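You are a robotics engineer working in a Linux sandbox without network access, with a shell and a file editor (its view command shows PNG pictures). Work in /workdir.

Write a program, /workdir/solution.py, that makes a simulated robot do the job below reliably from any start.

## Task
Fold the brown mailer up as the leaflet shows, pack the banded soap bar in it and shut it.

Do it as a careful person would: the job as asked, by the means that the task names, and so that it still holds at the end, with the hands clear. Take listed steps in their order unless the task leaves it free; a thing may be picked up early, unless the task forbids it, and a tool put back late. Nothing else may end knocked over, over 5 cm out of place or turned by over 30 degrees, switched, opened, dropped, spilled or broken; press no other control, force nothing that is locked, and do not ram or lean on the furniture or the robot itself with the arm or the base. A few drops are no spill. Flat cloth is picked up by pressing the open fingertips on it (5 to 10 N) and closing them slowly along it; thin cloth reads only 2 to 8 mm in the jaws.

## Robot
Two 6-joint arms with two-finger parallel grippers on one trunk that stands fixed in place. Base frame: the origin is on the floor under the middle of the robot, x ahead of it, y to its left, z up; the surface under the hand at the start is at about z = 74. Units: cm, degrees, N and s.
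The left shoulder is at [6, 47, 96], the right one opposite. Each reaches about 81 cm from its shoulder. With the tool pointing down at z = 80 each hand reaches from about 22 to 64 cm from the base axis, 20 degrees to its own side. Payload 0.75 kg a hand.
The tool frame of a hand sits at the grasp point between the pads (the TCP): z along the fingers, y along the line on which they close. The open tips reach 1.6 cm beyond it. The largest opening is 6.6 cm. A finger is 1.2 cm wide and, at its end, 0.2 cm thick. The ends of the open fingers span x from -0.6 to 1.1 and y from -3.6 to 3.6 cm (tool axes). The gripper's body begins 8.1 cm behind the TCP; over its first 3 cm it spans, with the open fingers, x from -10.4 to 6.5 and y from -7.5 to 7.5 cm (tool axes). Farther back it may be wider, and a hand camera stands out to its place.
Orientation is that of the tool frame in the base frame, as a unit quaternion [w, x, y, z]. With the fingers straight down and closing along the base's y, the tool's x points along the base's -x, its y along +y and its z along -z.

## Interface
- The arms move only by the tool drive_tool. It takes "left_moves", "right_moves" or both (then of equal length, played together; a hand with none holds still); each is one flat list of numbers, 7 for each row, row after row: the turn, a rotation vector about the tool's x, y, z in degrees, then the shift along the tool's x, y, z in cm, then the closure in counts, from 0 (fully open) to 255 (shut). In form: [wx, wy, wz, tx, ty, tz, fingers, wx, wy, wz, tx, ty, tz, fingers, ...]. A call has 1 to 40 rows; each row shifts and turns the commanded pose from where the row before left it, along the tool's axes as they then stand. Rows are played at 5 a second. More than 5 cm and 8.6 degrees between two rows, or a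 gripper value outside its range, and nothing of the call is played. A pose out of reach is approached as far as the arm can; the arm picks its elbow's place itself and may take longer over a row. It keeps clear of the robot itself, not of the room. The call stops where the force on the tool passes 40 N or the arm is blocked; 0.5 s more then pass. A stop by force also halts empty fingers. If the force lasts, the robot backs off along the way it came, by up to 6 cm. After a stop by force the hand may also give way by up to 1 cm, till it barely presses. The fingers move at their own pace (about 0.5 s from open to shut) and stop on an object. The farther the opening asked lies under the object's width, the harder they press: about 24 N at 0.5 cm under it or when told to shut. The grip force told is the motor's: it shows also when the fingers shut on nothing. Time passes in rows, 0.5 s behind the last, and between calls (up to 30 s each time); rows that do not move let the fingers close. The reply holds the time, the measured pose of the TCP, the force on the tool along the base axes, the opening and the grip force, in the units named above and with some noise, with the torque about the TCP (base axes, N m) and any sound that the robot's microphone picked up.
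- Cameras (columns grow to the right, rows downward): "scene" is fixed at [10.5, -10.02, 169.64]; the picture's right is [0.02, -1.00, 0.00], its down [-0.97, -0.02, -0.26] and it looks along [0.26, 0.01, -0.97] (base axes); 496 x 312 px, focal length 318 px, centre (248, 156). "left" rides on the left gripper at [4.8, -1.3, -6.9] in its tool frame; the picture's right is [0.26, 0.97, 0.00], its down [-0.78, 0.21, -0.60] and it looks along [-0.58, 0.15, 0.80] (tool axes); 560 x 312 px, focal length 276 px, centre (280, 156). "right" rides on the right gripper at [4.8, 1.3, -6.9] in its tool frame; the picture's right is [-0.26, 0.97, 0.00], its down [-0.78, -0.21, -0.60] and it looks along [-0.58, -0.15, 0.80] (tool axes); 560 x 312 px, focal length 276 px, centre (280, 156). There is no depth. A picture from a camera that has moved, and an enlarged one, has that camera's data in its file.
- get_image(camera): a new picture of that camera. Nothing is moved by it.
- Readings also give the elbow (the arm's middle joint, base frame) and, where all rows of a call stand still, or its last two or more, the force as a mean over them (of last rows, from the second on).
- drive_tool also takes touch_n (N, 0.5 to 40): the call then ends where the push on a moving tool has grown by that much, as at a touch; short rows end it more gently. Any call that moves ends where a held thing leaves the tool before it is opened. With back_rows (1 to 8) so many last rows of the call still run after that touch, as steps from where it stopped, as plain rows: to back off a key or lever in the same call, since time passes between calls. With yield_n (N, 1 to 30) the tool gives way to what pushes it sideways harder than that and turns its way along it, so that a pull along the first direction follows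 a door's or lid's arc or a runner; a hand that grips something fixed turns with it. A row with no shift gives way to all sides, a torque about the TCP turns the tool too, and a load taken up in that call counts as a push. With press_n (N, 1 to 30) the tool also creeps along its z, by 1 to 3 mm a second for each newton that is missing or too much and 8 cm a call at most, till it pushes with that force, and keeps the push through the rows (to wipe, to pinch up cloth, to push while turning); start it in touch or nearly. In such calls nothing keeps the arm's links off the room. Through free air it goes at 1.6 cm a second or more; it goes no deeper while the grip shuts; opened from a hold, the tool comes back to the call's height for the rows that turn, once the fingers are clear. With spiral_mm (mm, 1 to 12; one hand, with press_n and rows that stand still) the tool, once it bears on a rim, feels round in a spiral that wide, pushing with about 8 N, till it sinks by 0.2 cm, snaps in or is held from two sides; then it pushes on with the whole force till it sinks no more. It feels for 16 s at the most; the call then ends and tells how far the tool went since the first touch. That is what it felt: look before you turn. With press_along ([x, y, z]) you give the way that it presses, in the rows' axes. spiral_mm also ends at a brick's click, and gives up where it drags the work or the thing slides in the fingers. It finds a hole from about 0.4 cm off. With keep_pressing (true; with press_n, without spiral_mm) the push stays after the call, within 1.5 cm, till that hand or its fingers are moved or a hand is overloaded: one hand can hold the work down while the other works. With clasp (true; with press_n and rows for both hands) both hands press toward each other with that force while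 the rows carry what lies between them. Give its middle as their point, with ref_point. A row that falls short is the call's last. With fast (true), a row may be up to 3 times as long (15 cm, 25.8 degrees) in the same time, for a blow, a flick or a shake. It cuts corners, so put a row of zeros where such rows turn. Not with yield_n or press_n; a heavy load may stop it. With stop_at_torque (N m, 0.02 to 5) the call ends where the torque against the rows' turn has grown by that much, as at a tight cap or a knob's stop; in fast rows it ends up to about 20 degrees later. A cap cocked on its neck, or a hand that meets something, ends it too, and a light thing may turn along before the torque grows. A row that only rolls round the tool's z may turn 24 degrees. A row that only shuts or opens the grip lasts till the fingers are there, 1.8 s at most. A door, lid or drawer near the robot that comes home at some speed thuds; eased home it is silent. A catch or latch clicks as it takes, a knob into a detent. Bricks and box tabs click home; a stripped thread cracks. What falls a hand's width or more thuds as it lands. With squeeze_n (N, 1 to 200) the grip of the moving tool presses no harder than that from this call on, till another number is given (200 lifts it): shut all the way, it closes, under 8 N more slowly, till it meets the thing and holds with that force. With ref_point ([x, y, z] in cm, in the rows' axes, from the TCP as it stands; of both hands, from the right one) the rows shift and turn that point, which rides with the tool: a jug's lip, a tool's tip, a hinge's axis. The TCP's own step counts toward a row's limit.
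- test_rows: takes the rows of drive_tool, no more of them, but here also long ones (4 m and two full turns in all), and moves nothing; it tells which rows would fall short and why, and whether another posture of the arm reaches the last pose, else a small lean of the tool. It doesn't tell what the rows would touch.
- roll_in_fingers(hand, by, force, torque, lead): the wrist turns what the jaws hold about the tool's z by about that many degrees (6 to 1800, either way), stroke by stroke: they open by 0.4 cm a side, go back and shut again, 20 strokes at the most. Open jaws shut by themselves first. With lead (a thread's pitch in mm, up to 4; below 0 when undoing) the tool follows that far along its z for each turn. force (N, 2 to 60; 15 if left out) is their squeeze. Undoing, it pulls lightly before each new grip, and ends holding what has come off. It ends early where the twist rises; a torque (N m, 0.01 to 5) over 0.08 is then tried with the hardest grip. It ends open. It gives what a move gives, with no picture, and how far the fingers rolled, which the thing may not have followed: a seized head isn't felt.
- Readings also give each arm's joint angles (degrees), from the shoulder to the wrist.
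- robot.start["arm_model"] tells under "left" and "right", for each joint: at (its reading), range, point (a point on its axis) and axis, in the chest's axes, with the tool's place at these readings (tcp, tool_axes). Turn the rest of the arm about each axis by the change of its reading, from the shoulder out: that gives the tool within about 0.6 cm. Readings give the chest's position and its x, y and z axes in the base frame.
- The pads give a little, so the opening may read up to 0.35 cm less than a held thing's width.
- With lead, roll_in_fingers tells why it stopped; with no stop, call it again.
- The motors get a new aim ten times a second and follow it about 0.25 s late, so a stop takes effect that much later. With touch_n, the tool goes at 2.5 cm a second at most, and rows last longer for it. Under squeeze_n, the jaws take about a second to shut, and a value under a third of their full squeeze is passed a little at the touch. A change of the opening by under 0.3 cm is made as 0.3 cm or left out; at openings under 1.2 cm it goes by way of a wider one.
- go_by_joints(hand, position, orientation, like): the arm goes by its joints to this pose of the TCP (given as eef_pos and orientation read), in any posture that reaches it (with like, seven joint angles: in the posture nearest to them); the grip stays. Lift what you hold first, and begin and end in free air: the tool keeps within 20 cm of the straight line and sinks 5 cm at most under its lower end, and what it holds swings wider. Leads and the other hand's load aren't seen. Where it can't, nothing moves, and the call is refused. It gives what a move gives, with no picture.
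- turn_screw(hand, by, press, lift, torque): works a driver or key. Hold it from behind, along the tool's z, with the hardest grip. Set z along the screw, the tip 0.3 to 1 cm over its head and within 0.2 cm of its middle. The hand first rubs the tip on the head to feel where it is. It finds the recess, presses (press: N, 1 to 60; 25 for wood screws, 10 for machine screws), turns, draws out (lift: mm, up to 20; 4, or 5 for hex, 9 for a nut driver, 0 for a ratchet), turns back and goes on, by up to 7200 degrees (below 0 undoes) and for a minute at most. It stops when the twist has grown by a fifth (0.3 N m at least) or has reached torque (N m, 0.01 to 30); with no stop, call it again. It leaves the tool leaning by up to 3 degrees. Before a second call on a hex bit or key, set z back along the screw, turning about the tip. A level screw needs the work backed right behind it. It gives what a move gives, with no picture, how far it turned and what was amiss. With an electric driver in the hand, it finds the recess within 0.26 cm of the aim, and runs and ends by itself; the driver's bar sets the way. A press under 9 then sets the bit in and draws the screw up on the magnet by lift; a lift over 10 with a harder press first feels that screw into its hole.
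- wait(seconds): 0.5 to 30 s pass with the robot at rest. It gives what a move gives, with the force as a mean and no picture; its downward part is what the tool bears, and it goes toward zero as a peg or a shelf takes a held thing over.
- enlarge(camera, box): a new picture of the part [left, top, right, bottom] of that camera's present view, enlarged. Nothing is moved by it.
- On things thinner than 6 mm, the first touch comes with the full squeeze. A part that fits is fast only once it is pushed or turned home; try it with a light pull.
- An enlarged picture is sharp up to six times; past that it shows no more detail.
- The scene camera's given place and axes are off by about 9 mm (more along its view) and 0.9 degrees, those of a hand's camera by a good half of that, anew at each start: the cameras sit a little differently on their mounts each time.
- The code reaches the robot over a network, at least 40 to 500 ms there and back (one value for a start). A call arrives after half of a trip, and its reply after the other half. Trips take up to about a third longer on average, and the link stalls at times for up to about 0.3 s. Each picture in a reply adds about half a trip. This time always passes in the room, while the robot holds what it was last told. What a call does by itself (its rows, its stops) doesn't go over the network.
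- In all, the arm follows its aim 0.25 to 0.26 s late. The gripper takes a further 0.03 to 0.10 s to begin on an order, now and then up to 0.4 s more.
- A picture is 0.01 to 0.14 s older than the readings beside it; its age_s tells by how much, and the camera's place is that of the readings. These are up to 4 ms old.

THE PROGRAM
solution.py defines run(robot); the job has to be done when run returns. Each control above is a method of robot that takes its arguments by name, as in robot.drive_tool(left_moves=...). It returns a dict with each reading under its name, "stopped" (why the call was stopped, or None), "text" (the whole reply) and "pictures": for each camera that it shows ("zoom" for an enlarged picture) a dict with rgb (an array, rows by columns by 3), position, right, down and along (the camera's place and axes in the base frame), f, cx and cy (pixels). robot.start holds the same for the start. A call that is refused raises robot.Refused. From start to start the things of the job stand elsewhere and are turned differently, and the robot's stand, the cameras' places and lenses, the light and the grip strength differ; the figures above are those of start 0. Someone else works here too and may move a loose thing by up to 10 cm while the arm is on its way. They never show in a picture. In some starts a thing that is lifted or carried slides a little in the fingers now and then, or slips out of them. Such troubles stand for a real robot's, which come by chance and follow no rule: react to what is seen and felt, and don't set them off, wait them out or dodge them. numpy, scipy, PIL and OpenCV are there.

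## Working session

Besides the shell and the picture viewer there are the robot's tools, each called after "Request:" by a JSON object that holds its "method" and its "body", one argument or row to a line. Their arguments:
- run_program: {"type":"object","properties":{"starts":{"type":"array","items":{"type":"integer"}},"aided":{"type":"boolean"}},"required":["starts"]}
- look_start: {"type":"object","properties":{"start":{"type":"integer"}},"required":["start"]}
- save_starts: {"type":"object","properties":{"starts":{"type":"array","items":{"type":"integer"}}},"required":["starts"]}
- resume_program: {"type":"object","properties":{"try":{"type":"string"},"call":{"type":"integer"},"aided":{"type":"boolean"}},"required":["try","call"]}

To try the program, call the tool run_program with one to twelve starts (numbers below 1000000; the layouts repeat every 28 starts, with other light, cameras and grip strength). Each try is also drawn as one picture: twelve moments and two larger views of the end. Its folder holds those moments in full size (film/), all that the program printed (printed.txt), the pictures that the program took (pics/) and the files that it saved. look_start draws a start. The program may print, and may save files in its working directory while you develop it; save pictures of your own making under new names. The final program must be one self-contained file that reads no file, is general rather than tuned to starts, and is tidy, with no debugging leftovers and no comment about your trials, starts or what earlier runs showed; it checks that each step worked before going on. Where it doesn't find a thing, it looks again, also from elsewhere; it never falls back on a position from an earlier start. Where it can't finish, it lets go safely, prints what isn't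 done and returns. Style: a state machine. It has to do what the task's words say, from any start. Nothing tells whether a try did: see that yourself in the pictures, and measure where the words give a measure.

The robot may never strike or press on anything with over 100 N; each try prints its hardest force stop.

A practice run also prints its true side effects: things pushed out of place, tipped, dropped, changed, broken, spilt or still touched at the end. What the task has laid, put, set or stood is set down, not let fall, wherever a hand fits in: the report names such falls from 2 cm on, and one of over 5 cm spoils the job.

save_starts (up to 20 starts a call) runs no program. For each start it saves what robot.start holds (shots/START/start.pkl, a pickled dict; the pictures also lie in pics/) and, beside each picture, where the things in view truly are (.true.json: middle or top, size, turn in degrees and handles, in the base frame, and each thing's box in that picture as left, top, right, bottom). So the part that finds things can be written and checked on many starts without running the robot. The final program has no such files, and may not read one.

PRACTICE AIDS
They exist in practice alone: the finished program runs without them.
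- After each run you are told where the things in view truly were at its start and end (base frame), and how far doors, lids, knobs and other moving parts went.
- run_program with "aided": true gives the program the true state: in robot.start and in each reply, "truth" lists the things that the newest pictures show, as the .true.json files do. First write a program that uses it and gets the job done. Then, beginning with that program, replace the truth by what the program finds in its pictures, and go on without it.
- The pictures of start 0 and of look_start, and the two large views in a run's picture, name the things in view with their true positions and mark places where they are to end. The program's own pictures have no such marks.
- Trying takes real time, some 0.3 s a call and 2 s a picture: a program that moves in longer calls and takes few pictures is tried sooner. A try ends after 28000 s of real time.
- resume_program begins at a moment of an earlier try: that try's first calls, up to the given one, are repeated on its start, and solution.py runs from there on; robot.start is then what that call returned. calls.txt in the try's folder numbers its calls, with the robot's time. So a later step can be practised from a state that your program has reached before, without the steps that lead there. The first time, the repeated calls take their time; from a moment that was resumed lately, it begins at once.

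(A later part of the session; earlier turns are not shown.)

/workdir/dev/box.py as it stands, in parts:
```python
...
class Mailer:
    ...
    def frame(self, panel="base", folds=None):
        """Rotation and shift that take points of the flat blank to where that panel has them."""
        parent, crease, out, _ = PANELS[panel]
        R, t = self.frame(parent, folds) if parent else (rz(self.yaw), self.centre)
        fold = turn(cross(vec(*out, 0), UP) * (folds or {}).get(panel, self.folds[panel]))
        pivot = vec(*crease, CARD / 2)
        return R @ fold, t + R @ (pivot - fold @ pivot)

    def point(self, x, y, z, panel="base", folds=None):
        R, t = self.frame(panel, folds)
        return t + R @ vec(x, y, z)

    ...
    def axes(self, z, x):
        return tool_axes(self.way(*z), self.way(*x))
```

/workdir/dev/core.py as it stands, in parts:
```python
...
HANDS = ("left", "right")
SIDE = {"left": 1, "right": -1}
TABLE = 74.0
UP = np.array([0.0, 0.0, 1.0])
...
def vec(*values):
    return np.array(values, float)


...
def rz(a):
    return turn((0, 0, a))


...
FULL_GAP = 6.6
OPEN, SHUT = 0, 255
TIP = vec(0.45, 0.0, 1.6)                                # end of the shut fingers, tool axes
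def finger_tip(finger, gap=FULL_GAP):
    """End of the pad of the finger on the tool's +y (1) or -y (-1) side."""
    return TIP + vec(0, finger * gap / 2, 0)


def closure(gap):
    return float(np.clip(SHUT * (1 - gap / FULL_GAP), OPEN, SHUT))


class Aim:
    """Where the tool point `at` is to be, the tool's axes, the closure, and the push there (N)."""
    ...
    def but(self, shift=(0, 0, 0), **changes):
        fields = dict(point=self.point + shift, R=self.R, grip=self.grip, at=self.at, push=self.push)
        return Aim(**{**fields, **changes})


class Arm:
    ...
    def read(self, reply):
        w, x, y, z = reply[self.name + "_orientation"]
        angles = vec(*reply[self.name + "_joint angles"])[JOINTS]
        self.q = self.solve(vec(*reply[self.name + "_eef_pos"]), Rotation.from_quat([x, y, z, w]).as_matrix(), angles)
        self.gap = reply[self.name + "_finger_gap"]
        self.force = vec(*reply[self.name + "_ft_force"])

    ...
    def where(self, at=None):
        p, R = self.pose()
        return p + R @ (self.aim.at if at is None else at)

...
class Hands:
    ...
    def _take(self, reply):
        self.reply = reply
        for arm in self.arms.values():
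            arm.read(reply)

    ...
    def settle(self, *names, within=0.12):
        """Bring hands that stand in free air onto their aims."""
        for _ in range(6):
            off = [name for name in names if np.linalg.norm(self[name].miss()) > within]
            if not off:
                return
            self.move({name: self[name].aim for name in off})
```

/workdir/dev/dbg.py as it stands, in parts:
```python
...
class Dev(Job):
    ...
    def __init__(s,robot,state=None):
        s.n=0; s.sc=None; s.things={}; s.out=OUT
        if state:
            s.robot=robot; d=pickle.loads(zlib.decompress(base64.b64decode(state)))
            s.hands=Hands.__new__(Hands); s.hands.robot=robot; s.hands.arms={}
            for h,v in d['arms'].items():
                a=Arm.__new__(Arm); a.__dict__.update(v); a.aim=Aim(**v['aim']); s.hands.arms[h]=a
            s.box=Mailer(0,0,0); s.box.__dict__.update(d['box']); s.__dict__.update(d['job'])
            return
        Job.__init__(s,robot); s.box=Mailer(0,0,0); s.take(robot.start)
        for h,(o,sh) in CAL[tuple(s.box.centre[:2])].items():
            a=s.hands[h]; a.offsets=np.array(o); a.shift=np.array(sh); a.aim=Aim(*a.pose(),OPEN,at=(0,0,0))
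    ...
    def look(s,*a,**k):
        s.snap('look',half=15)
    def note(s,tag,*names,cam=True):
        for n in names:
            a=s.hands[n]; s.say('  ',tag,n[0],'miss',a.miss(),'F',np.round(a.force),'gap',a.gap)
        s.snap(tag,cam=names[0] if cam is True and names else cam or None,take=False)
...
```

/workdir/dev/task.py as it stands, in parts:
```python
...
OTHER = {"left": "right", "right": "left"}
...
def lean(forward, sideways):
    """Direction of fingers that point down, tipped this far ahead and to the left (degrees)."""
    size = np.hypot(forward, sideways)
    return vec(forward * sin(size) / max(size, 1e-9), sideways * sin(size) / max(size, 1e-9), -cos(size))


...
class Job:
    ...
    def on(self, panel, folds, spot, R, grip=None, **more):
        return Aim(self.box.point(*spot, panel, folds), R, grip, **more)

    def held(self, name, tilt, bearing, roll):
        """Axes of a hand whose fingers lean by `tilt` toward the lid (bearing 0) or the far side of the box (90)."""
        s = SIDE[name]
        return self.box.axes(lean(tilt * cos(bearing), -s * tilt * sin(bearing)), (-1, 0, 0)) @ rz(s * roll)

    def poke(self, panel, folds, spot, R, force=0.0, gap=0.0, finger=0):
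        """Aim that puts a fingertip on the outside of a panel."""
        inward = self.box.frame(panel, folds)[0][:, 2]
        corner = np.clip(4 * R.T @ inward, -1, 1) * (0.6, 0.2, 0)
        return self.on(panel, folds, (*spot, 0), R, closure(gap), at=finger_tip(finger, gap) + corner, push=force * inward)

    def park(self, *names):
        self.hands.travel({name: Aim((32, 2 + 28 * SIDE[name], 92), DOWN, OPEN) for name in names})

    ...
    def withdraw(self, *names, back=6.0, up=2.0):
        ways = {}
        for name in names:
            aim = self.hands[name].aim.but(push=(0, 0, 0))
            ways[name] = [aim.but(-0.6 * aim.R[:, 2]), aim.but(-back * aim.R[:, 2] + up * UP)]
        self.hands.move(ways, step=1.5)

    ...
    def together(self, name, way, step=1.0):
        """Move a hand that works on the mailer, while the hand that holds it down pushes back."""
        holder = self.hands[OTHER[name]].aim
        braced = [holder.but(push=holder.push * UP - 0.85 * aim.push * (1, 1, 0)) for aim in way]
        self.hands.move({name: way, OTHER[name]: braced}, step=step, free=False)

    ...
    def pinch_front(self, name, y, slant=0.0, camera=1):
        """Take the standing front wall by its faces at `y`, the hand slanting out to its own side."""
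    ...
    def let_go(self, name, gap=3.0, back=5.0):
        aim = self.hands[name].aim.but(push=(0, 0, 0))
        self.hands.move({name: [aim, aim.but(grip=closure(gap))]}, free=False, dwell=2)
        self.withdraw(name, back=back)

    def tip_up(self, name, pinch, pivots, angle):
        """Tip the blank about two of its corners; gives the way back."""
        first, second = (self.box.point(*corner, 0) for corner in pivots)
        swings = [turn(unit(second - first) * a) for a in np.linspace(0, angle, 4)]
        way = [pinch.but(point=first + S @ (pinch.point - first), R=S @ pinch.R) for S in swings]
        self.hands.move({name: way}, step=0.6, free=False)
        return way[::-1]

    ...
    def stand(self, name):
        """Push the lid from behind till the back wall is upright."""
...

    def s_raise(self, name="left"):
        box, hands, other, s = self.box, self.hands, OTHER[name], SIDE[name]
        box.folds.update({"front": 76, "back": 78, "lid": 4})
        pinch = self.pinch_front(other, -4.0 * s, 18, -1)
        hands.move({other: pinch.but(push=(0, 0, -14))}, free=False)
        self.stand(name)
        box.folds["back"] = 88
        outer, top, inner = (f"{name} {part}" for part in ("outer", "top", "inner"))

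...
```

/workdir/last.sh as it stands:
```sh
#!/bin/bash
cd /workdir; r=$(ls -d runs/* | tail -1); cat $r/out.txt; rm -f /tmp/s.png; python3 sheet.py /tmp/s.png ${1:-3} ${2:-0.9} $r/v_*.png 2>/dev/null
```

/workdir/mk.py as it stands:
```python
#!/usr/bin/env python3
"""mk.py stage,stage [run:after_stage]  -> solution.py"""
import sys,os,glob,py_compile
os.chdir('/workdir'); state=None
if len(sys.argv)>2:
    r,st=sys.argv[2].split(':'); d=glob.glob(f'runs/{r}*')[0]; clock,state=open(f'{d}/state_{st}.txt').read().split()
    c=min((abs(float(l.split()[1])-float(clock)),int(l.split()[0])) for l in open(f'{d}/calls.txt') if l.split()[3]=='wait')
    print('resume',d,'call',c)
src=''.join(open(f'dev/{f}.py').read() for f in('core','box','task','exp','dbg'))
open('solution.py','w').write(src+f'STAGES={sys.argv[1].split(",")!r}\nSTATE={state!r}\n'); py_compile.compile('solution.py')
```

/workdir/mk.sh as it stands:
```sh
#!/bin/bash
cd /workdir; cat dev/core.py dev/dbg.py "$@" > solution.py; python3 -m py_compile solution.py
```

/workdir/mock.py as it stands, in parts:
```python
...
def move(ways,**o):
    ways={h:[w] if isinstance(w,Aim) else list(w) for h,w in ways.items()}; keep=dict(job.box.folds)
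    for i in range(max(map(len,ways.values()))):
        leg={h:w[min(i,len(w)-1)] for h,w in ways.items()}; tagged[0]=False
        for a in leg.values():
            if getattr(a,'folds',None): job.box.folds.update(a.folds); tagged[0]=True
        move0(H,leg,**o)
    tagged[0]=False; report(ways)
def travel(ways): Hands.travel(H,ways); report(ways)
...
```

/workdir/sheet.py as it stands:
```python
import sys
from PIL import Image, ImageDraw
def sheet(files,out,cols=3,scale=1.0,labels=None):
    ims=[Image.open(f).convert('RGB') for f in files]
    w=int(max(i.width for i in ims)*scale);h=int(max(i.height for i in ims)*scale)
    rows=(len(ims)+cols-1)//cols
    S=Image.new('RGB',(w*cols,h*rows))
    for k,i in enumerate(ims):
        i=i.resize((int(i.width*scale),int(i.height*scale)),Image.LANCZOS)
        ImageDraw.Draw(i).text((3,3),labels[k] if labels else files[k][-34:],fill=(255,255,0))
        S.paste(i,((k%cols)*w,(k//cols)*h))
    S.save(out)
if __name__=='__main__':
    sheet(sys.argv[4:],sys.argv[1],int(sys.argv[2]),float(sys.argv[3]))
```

```bash
cd /workdir; ./last.sh 3 0.9 | cut -c1-250
```

```text
   d l miss [ 0.24 -0.38  0.55] F [-0.  0.  3.] gap 1.99
[26] d M [36.3 -0.2] 8.0 (0, 74.1) back=86 front=88 Lbe=89 Lfe=89 Li=74 Lo=89 Lt=89 lid=5 Rbe=73
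   e l miss [ 0.25 -0.16  0.13] F [ 3. -5.  0.] gap 0.81
[27] e M [36.3 -0.3] 8.0 (0, 74.2) back=86 front=88 Lbe=90 Lfe=90 Li=111 Lo=90 Lt=69 lid=5 Rbe=73
   e l miss [ 0.25 -0.19  0.33] F [-4.  4.  0.] gap 0.87
[28] e M [36.3 -0.3] 8.0 (0, 74.1) back=86 front=88 Lbe=90 Lfe=90 Li=111 Lo=90 Lt=69 lid=5 Rbe=73
   !! 507.2 {'heard': 'click'} ['heard: click']
   down l miss [ 0.3  -0.16  0.53] F [ 0. -1. 10.] gap 0.9
[29] down M [36.3 -0.4] 8.0 (0, 74.1) back=88 front=88 Lbe=90 Lfe=90 Li=100 Lo=90 Lt=80 lid=5 Rbe=73
   down l miss [ 0.32 -0.16  0.09] F [ 5. -7. 10.] gap 0.9
[30] down M [36.3 -0.4] 8.0 (0, 74.1) back=88 front=88 Lbe=89 Lfe=89 Li=99 Lo=90 Lt=81 lid=5 Rbe=73
   down l miss [ 0.2  -0.13 -0.25] F [ 3. -2.  8.] gap 0.87
[31] down M [36.3 -0.3] 8.0 (0, 74.1) back=88 front=88 Lbe=89 Lfe=89 Li=99 Lo=90 Lt=81 lid=5 Rbe=73
   hard l miss [-0.08 -0.14 -0.57] F [ 1. -2.  3.] gap 0.81
[32] hard M [36.2 -0.3] 9.0 (0, 74.2) back=88 front=88 Lbe=89 Lfe=89 Li=99 Lo=90 Lt=82 lid=5 Rbe=73
   open l miss [ 0.04  0.12 -0.53] F [-1.  1. -7.] gap 5.04
[33] open M [36.2 -0.3] 9.0 (0, 74.2) back=88 front=88 Lbe=89 Lfe=89 Li=98 Lo=90 Lt=81 lid=5 Rbe=73
   f l miss [ 0.49  0.22 -0.03] F [ 0. -1. -4.] gap 5.04
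[34] f M [36.2 -0.3] 9.0 (0, 74.2) back=88 front=88 Lbe=89 Lfe=89 Li=98 Lo=90 Lt=81 lid=3 Rbe=73 Rfe=89
```

```bash
cd /workdir; python3 - <<'EOF'
s=open('dev/task.py').read()
a=s.index('    def s_raise(self'); b=s.index("HOLDS = ")
s=s[:a]+'''    def raise_side(self, name, pinch):
        """Tip the mailer, slip a finger under the side flap and lift the outer wall."""
        box, hands, other, s = self.box, self.hands, OTHER[name], SIDE[name]
        outer, top, inner = (f"{name} {part}" for part in ("outer", "top", "inner"))

        def fork(angle, load=0.0):
            bend = min(angle / 4, 12) * load
            folds = {outer: angle, top: bend, inner: bend}
            R = self.held(name, np.interp(angle, (20, 90), (55, 42)), 95, 0)
            finger, edge = int(np.sign(R[:, 1] @ box.way(0, s, 0))), np.interp(angle, (25, 50), (1, 0))
            return self.on(inner, folds, (0, s * (18.4 + 2 * edge), 0), R, OPEN, at=finger_tip(finger) - 2.5 * edge * UP,
                           push=load * 1.8 * box.frame(inner, folds)[0][:, 2])
        under = fork(25)
        hands.travel({name: under.but(box.way(0, 3.5 * s, 6))})
        hands.move({name: under.but(box.way(0, 3.5 * s, 0))})
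        hands.settle(name)
        pivot = 8.97 if box.folds[f"{other} outer"] > 45 else 20.4
        lower = self.tip_up(other, pinch, ((-4.6 * s, -pivot * s), (4.6 * s, -pivot * s)), np.degrees(5.6 / (20.4 + pivot)))
        hands.move({name: under}, step=1.5)
        self.note("forked", name, cam=False)
        hands.move({other: lower + [pinch.but(push=(0, 0, -20))]}, step=0.8, free=False)
        self.together(name, [fork(a, 1) for a in np.linspace(25, 93, 7)], step=1.2)
        self.robot.wait(seconds=2)
        self.note("raised", name, cam=False)
        self.together(name, [fork(a) for a in np.linspace(85, 42, 4)], step=2.5)
        self.withdraw(name, back=4, up=0)
        box.folds[outer] = 50

    def roll_side(self, name):
        """Push the inner wall over the ears, squeeze the wall flat and draw its tab down into the slot."""
        box, hands, s = self.box, self.hands, SIDE[name]
        outer, top, inner = (f"{name} {part}" for part in ("outer", "top", "inner"))

        def aim(angle, rolled, tilt, force=0.0):
            R = self.held(name, tilt, 90, -180)
            finger = -int(np.sign(R[:, 1] @ box.way(0, s, 0)))
            return self.poke(inner, {outer: angle, top: rolled / 2, inner: rolled / 2}, (-1.8, 19.2 * s), R, force, FULL_GAP, finger)
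        behind = aim(48, 0, 20).but(box.way(0, 4.0 * s, 0))
        hands.travel({name: behind.but(box.way(0, 2 * s, 6))})
        hands.move({name: behind})
        self.together(name, [aim(50, 0, 20, 1), aim(70, 10, 20, 1.5), aim(88, 20, 18, 2), aim(96, 35, 14, 3)], step=1.0)
        self.together(name, [aim(95, 55, 10, 3), aim(92, 80, 6, 3), aim(91, 100, 3, 3), aim(90, 120, 0, 3), aim(90, 140, 0, 3)], step=0.8)
        squeeze = Aim(box.point(-1.8, 8.5 * s, 2.6), self.held(name, 0, 90, -180), SHUT)
        hands.move({name: squeeze.but(-0.4 * UP, grip=closure(2.0))}, step=0.4, free=False)
        hands.heard.clear()
        hands.move({name: squeeze}, free=False, dwell=5)
        self.note("squeezed", name, cam=False)
        hands.move({name: squeeze}, free=False, dwell=3, squeeze_n=11)
        for depth in (0.8, 1.4):
            if "click" not in hands.heard:
                hands.move({name: squeeze.but(-depth * UP, push=(0, 0, -12 * depth))}, step=0.3, free=False, dwell=2)
        hands.move({name: Aim(hands[name].where(TIP), squeeze.R, SHUT)}, free=False, squeeze_n=200)
        self.note("latched", name, cam=False)
        box.folds.update({outer: 90, top: 82, inner: 98})

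    def slide(self, name, place):
        """Slide the mailer over the table with the hand that holds it."""
        aim, box = self.hands[name].aim, self.box
        way = []
        for x, y, yaw in np.linspace(vec(*box.centre[:2], box.yaw), place, 5):
            R = rz(yaw - box.yaw)
            way.append(aim.but(point=vec(x, y, TABLE) + R @ (aim.point - box.centre), R=R @ aim.R, push=(0, 0, 0)))
        self.hands.move({name: way}, step=0.8, free=False)
        box.centre, box.yaw = vec(*place[:2], TABLE), place[2]

    def s_sidel(self):
        box, hands = self.box, self.hands
        box.folds.update({"front": 76, "back": 78, "lid": 4})
        pinch = self.pinch_front("right", -4.0, 18, -1)
        hands.move({"right": pinch.but(push=(0, 0, -14))}, free=False)
        self.stand("left")
        box.folds["back"] = 88
        self.raise_side("left", pinch)
        self.roll_side("left")
        self.let_go("right", back=8)
        self.slide("left", (35.5, 2.5, -12))
        self.let_go("left", back=8)
        self.park(*HANDS)
        self.look()

    def s_sider(self):
        box, hands = self.box, self.hands
        box.folds.update({"front": 88, "back": 88, "lid": 4, "left outer": 90})
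        pinch = self.pinch_front("left", 4.0, 18, -1)
        self.raise_side("right", pinch)
        self.roll_side("right")
        self.let_go("left", back=8)
        self.let_go("right", back=8)
        self.park(*HANDS)
        self.look()


'''+s[b:]
open('dev/task.py','w').write(s)
s=open('dev/core.py').read()
s=s.replace('''        self.reply = reply
''','''        self.reply = reply
        self.heard += ["click"] * ("click" in reply.get("heard", ""))
''')
open('dev/core.py','w').write(s)
s=open('dev/dbg.py').read()
s=s.replace("s.hands.arms={}","s.hands.arms={}; s.hands.heard=[]")
open('dev/dbg.py','w').write(s)
EOF
./mock.py drag,front,back,press,earsl,earsr,sidel,sider sidel; ./mk.py sidel,sider 060:earsr
```

```text
sidel
  stand:258<s_sidel:372 l  l.finger+1/left wing=0.2
  stand:262<s_sidel:372 l  l.finger-1/tuck=0.1 l.finger-1/left wing=0.2
  together:97<roll_side:343 lr  l.cam/left wing=0.9 l.cam/lid=0.9 l.cam/tuck=1.0
  roll_side:345<s_sidel:375 l  l.cam/left wing=0.9 l.cam/lid=1.1
  roll_side:347<s_sidel:375 l  l.finger+1/left front ear=0.1 l.finger+1/left outer=0.2 l.cam/left wing=0.9 l.cam/lid=1.1
  roll_side:349<s_sidel:375 l  l.finger+1/left front ear=0.1 l.finger+1/left outer=0.2 l.cam/left wing=0.9 l.cam/lid=1.1
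  roll_side:352<s_sidel:375 l  l.finger+1/left front ear=0.1 l.finger+1/left outer=0.2 l.cam/left wing=0.9 l.cam/lid=1.1
  roll_side:352<s_sidel:375 l  l.finger+1/left front ear=0.1 l.finger+1/left outer=0.2 l.cam/left wing=0.9 l.cam/lid=1.1
  roll_side:353<s_sidel:375 l  l.finger+1/left front ear=0.1 l.finger+1/left outer=0.2 l.cam/left wing=0.9 l.cam/lid=1.1
  slide:364<s_sidel:377 l  l.cam/left wing=0.0 l.motor/left wing=0.0 l.finger-1/left back ear=0.1 l.rail/left wing=0.2 l.cam/lid=0.4
  let_go:177<s_sidel:378 l  l.finger+1/left front ear=0.1 l.finger+1/left outer=0.2 l.cam/left wing=0.9 l.cam/lid=1.1
  withdraw:58<let_go:178 l  l.cam/left wing=0.9 l.cam/lid=1.1
sider
  approach:50<pinch_front:170 l  l.finger-1/left inner=0.1 l.finger-1/left top=0.1
  pinch_front:171<s_sider:385 l  l.finger-1/left inner=0.0 l.finger-1/left top=0.1
  tip_up:185<raise_side:319 l  l.finger+1/left front ear=0.2 l.finger+1/left outer=0.2
  raise_side:322<s_sider:386 l  l.finger+1/left front ear=0.2 l.finger+1/left outer=0.2
  together:97<raise_side:323 rl  l.finger-1/left inner=0.0 l.finger-1/left top=0.1 r.finger+1/tuck=0.1
  together:97<raise_side:326 rl  l.finger-1/left inner=0.0 l.finger-1/left top=0.1
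  together:97<roll_side:342 rl  l.finger-1/left inner=0.0 l.finger-1/left top=0.1
  together:97<roll_side:343 rl  l.finger-1/left inner=0.0 l.finger-1/left top=0.1 r.cam/lid=0.6 r.cam/right wing=0.6 r.cam/tuck=0.7
  roll_side:345<s_sider:387 r  r.cam/right wing=0.6 r.cam/lid=0.9
  roll_side:347<s_sider:387 r  r.finger-1/right front ear=0.1 r.finger-1/right outer=0.2 r.cam/right wing=0.6 r.cam/lid=0.9
  roll_side:349<s_sider:387 r  r.finger-1/right front ear=0.1 r.finger-1/right outer=0.2 r.cam/right wing=0.6 r.cam/lid=0.9
  roll_side:352<s_sider:387 r  r.finger-1/right front ear=0.1 r.finger-1/right outer=0.2 r.cam/right wing=0.7 r.cam/lid=0.9
  roll_side:352<s_sider:387 r  r.finger-1/right front ear=0.1 r.finger-1/right outer=0.2 r.cam/right wing=0.7 r.cam/lid=0.9
  roll_side:353<s_sider:387 r  r.finger-1/right front ear=0.1 r.finger-1/right outer=0.2 r.cam/right wing=0.7 r.cam/lid=0.9
  let_go:177<s_sider:388 l  l.finger-1/left inner=0.0 l.finger-1/left top=0.1
  let_go:177<s_sider:389 r  r.finger-1/right front ear=0.1 r.finger-1/right outer=0.2 r.cam/right wing=0.7 r.cam/lid=0.9
  withdraw:58<let_go:178 r  r.cam/right wing=0.6 r.cam/lid=0.8
rows 1379
resume runs/060_start5 call (0.0, 184)
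```

```bash
cd /workdir; python3 - <<'EOF'
s=open('dev/task.py').read()
s=s.replace('self.pinch_front("right", -4.0, 18, -1)','self.pinch_front("right", -3.0, 18, -1)').replace('self.pinch_front("left", 4.0, 18, -1)','self.pinch_front("left", 3.0, 18, -1)')
s=s.replace("(0, s * (18.4 + 2 * edge), 0)","(-1, s * (18.4 + 2 * edge), 0)")
s=s.replace('''        def aim(angle, rolled, tilt, force=0.0):
            R = self.held(name, tilt, 90, -180)
''','''        def axes(tilt):
            return box.axes(lean(8, -s * tilt), (1, 0, 0))

        def aim(angle, rolled, tilt, force=0.0):
            R = axes(tilt)
''').replace("(-1.8, 19.2 * s)","(-1.1, 19.2 * s)").replace("box.point(-1.8, 8.5 * s, 2.6), self.held(name, 0, 90, -180)","box.point(-1.1, 8.5 * s, 2.6), axes(0)")
open('dev/task.py','w').write(s)
EOF
./mock.py drag,front,back,press,earsl,earsr,sidel,sider sidel | grep -v "front ear=0.1"; ./mk.py sidel,sider 060:earsr
```

```text
sidel
  stand:258<s_sidel:375 l  l.finger+1/left wing=0.2
  stand:262<s_sidel:375 l  l.finger-1/tuck=0.1 l.finger-1/left wing=0.2
  together:97<roll_side:346 lr  l.rail/r.cam=0.1 l.finger+1/r.cam=1.1 l.cam/left wing=1.1 l.cam/lid=1.1
  roll_side:348<s_sidel:378 l  l.rail/r.cam=0.7
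  roll_side:350<s_sidel:378 l  l.finger+1/left front ear=0.2 l.finger+1/left outer=0.2 l.rail/r.cam=0.8
  roll_side:352<s_sidel:378 l  l.finger+1/left front ear=0.2 l.finger+1/left outer=0.2 l.rail/r.cam=0.8
  roll_side:355<s_sidel:378 l  l.finger+1/left front ear=0.2 l.finger+1/left outer=0.2 l.rail/r.cam=0.7
  roll_side:355<s_sidel:378 l  l.finger+1/left front ear=0.2 l.finger+1/left outer=0.2 l.finger+1/front=0.2 l.rail/r.cam=0.8
  roll_side:356<s_sidel:378 l  l.finger+1/left front ear=0.2 l.finger+1/left outer=0.2 l.finger+1/front=0.2 l.rail/r.cam=0.8
  let_go:177<s_sidel:379 r  l.rail/r.cam=0.8
  withdraw:58<let_go:178 r  l.rail/r.cam=0.9
  slide:367<s_sidel:380 l  l.cam/left wing=0.0 l.finger+1/front=0.2 l.motor/left wing=0.3 l.cam/lid=0.4 l.rail/left wing=0.9
  let_go:177<s_sidel:381 l  l.finger+1/left front ear=0.2 l.finger+1/left outer=0.2 l.finger+1/front=0.2
sider
  tip_up:185<raise_side:319 l  l.finger-1/left top=0.2 l.finger-1/left inner=0.2
  raise_side:322<s_sider:389 l  l.finger-1/left top=0.2 l.finger-1/left inner=0.2
  together:97<roll_side:346 rl  l.cam/r.rail=0.1 r.cam/lid=0.8 r.cam/right wing=0.8 r.cam/tuck=1.0 l.cam/r.finger-1=1.1
  roll_side:348<s_sider:390 r  l.cam/r.rail=0.7 r.cam/right wing=1.1
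  roll_side:350<s_sider:390 r  r.finger-1/right front ear=0.2 r.finger-1/right outer=0.2 l.cam/r.rail=0.8
  roll_side:352<s_sider:390 r  r.finger-1/right front ear=0.2 r.finger-1/right outer=0.2 l.cam/r.rail=0.8
  roll_side:355<s_sider:390 r  r.finger-1/right front ear=0.2 r.finger-1/right outer=0.2 l.cam/r.rail=0.7
  roll_side:355<s_sider:390 r  r.finger-1/right front ear=0.2 r.finger-1/right outer=0.2 r.finger-1/front=0.2 l.cam/r.rail=0.7
  roll_side:356<s_sider:390 r  r.finger-1/right front ear=0.2 r.finger-1/right outer=0.2 r.finger-1/front=0.2 l.cam/r.rail=0.7
  let_go:177<s_sider:391 l  l.cam/r.rail=0.7
  withdraw:58<let_go:178 l  l.cam/r.rail=0.9
  let_go:177<s_sider:392 r  r.finger-1/right front ear=0.2 r.finger-1/right outer=0.2 r.finger-1/front=0.2
rows 1383
resume runs/060_start5 call (0.0, 184)
```

```bash
cd /workdir; sed -i 's/3.0, 18, -1)/3.0, 26, -1)/' dev/task.py
./mock.py drag,front,back,press,earsl,earsr,sidel,sider sidel | grep -v "front ear=0.2"; ./mk.py sidel,sider 060:earsr
```

```text
sidel
  stand:258<s_sidel:375 l  l.finger+1/left wing=0.2
  stand:262<s_sidel:375 l  l.finger-1/tuck=0.1 l.finger-1/left wing=0.2
  together:97<roll_side:346 lr  l.cam/left wing=1.1 l.cam/lid=1.1
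  slide:367<s_sidel:380 l  l.cam/left wing=0.0 l.finger+1/front=0.2 l.motor/left wing=0.3 l.cam/lid=0.4 l.rail/left wing=0.9
sider
  together:97<roll_side:346 rl  r.cam/lid=0.8 r.cam/right wing=0.8 r.cam/tuck=1.0
  roll_side:348<s_sider:390 r  r.cam/right wing=1.1
  withdraw:58<let_go:178 l  l.finger-1/left top=0.2 l.finger-1/left inner=0.2
rows 1384
resume runs/060_start5 call (0.0, 184)
```

Request:
{"method": "resume_program", "body": {
  "try": "runs/060_start5",
  "call": 184,
  "aided": true
}}

```text
start 5: the program ran to its end; ended at 617 s after 86 calls; force stops 0; side effects: none; picture: runs/063_start5/film.png
truly, at the start (base frame, cm): brown mailer middle [32.4, -4.2, 74.1], turned -85.0 degrees; banded soap bar middle [46.8, -27.5, 75.5], turned 14.0 degrees; brown mailer inside top [32.8, -4.1, 74.3], turned -85.0 degrees; brown mailer left outer wall middle [31.4, 7.4, 74.1], turned to -0.0 degrees (shut 90.0, open 0.0); brown mailer left wall top middle [31.1, 10.5, 74.1], turned to -0.0 degrees (shut 90.0, open 0.0); brown mailer left back ear middle [39.2, 7.2, 74.1], turned to 0.0 degrees (shut 90.0, open 0.0); brown mailer left inner wall middle [30.8, 13.5, 74.1], turned to -0.0 degrees (shut 90.0, open 0.0); brown mailer left front ear middle [23.7, 5.9, 74.1], turned to -0.0 degrees (shut 90.0, open 0.0); guest soap middle [44.8, -37.0, 76.7], turned -93.0 degrees; brown mailer back wall middle [40.3, -3.5, 74.1], turned to -0.0 degrees (shut 90.0, open 0.0); guest soap middle [38.8, -37.0, 76.7], turned -88.0 degrees; brown mailer left lid wing middle [47.2, 6.8, 74.1], turned to 0.0 degrees (shut 90.0, open 0.0); brown mailer front wall middle [24.5, -4.8, 74.1], turned to 0.0 degrees (shut 90.0, open 0.0); guest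 soap middle [32.8, -37.0, 76.7], turned -92.0 degrees; brown mailer lid middle [48.0, -2.8, 74.1], turned to -0.0 degrees (shut 90.0, open 0.0); brown mailer right inner wall middle [33.9, -21.8, 74.1], turned to -0.0 degrees (shut 90.0, open 0.0)
truly, at the end (base frame, cm): brown mailer middle [36.1, 2.5, 74.1], turned -100.0 degrees; banded soap bar middle [46.8, -27.5, 75.5], turned 14.0 degrees; brown mailer inside top [36.5, 2.4, 74.3], turned -100.0 degrees; guest soap middle [32.8, -37.0, 76.7], turned -92.0 degrees; guest soap middle [26.8, -37.0, 76.7], turned -87.0 degrees; brown mailer right lid wing middle [39.2, -7.9, 84.7], turned to 0.1 degrees (shut 90.0, open 0.0); guest soap middle [38.8, -37.0, 76.7], turned -88.0 degrees; brown mailer left lid wing middle [42.7, 11.2, 84.7], turned to 0.0 degrees (shut 90.0, open 0.0); guest soap middle [44.8, -37.0, 76.7], turned -93.0 degrees; brown mailer left wall top middle [37.6, 10.9, 79.7], turned to 79.5 degrees (shut 90.0, open 0.0); brown mailer right wall top middle [34.6, -5.9, 79.7], turned to 81.0 degrees (shut 90.0, open 0.0); brown mailer left outer wall middle [37.7, 11.2, 76.9], turned to 89.6 degrees (shut 90.0, open 0.0); brown mailer right outer wall middle [34.6, -6.2, 76.9], turned to 89.5 degrees (shut 90.0, open 0.0); brown mailer left inner wall middle [37.6, 10.5, 77.1], turned to 99.6 degrees (shut 90.0, open 0.0); brown mailer right inner wall middle [34.7, -5.5, 77.1], turned to 98.1 degrees (shut 90.0, open 0.0); brown mailer left back ear middle [40.5, 10.4, 76.8], turned to 89.4 degrees (shut 90.0, open 0.0)
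truly, parts that move: brown mailer left outer wall turns from 90 (shut) to 0 (open) degrees: -0 at the start, -0 to 90.5 on the way, 89.6 at the end; brown mailer left wall top turns from 90 (shut) to 0 (open) degrees: -0 at the start, -0 to 83.2 on the way, 79.5 at the end; brown mailer left back ear turns from 90 (shut) to 0 (open) degrees: 0 at the start, -50.4 to 140.8 on the way, 89.4 at the end; brown mailer left inner wall turns from 90 (shut) to 0 (open) degrees: -0 at the start, -0 to 110.1 on the way, 99.6 at the end; brown mailer left front ear turns from 90 (shut) to 0 (open) degrees: -0 at the start, -0 to 90.1 on the way, 89.4 at the end; brown mailer back wall turns from 90 (shut) to 0 (open) degrees: -0 at the start, -0 to 154 on the way, 89.1 at the end; brown mailer left lid wing turns from 90 (shut) to 0 (open) degrees: 0 at the start, 0 to 0 on the way, 0 at the end; brown mailer front wall turns from 90 (shut) to 0 (open) degrees: 0 at the start, 0 to 90 on the way, 89.4 at the end
```

```bash
cd /workdir; ./last.sh 3 0.9 | cut -c1-250
```

```text
   stood l miss [-0.2  -0.23 -0.02] F [ 4. -3. -2.] gap 0.0
[22] stood M [36.4 -0.2] 7.0 (1, 74.2) back=93 front=89 Lbe=81 Lfe=84 lid=6 Rbe=73
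   forked l miss [ 0.05 -0.08  0.09] F [ 3. -2. -3.] gap 6.61
[23] forked M [36.4 -0.1] 7.0 (11, 76.4) back=92 front=83 Lbe=81 Lfe=84 lid=5 Rbe=73 Rfe=89 Ro=5 Rt=2
   raised l miss [0.44 0.06 0.28] F [-6.  6. -2.] gap 6.61
[24] raised M [36.3  0. ] 7.0 (0, 74.2) back=86 front=88 Lbe=90 Lfe=90 Li=12 Lo=90 Lt=17 lid=5 Rbe=73
   squeezed l miss [0.71 0.09 0.24] F [ 2. -1.  1.] gap 0.84
[25] squeezed M [36.3 -0.2] 8.0 (0, 74.2) back=86 front=87 Lbe=90 Li=110 Lo=90 Lt=70 lid=5 Rbe=73
   !! 512.2 {'heard': 'click'} ['heard: click']
   latched l miss [ 0.05 -0.06  0.15] F [-6.  7. -2.] gap 0.84
[26] latched M [36.3 -0.2] 8.0 (1, 74.3) back=88 front=88 Lbe=89 Li=100 Lo=90 Lt=80 lid=5 Rbe=73
[27] look M [36.2  2.3] -10.0 (0, 74.1) Lfe=89 Lo=90 Lt=80 Rbe=73
   forked r miss [0.18 0.04 0.09] F [ 2.  2. -2.] gap 6.38
[28] forked M [36.2  2.5] -9.0 (11, 75.8) back=89 front=90 Lbe=89 Li=100 Lo=90 Lt=80 lid=5 Rbe=73 Rfe=89
   raised r miss [ 0.05 -0.15 -0.11] F [-4. -4. -2.] gap 6.38
[29] raised M [36.1  2.6] -8.0 (0, 74.2) back=88 front=90 Lbe=89 Li=100 Lo=90 Lt=80 lid=5 Rbe=90 Ri=12 Ro=90 Rt=14
   squeezed r miss [-0.02  0.2  -0.05] F [ 6. 12.  2.] gap 0.81
[30] squeezed M [36.   2.6] -11.0 (0, 74.2) back=89 front=89 Lbe=89 Li=100 Lo=90 Lt=80 lid=5 Rbe=90 Ri=110 Ro=90 Rt=70
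   !! 596.9 {'heard': 'click'} ['heard: click']
   latched r miss [-0.01  0.03 -0.01] F [4. 7. 0.] gap 0.84
[31] latched M [36.   2.6] -11.0 (0, 74.2) back=89 front=89 Lbe=89 Li=100 Lo=90 Lt=80 lid=5 Rbe=90 Ri=99 Ro=90 Rt=82
[32] look M [36.1  2.5] -10.0 (0, 74.1) Li=100 Lo=90 Lt=80 Rbe=89 Ri=98 Ro=90 Rt=81
```

```bash
cd /workdir; python3 sheet.py /tmp/s.png 2 1.0 runs/063_start5/v_023* runs/063_start5/v_026* runs/063_start5/v_030* runs/063_start5/v_032*; ls start0/pics pics | head -30
```

```text
pics:

start0/pics:
000_left.json
000_left.png
000_right.json
000_right.png
000_scene.json
000_scene.png
```

View /tmp/s.png

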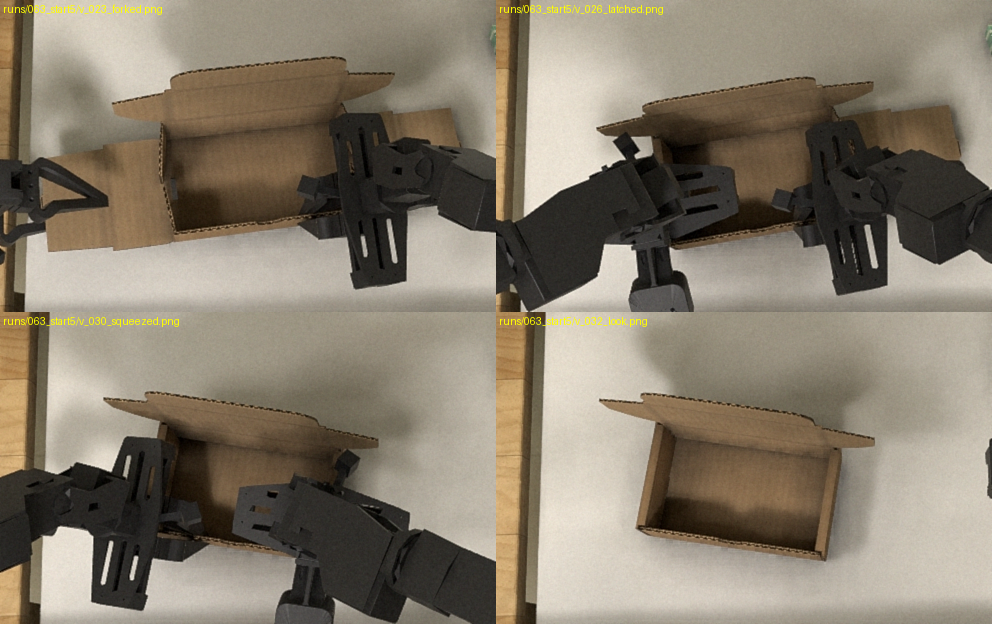

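```bash
cd /workdir; ls runs/001* runs/001*/pics 2>/dev/null | head -60; ls -d runs/00*
```

```text
runs/002_start1
runs/003_start1
runs/004_start0
runs/005_start0
runs/006_start5
runs/007_start5
runs/008_start5
runs/009_start5
```

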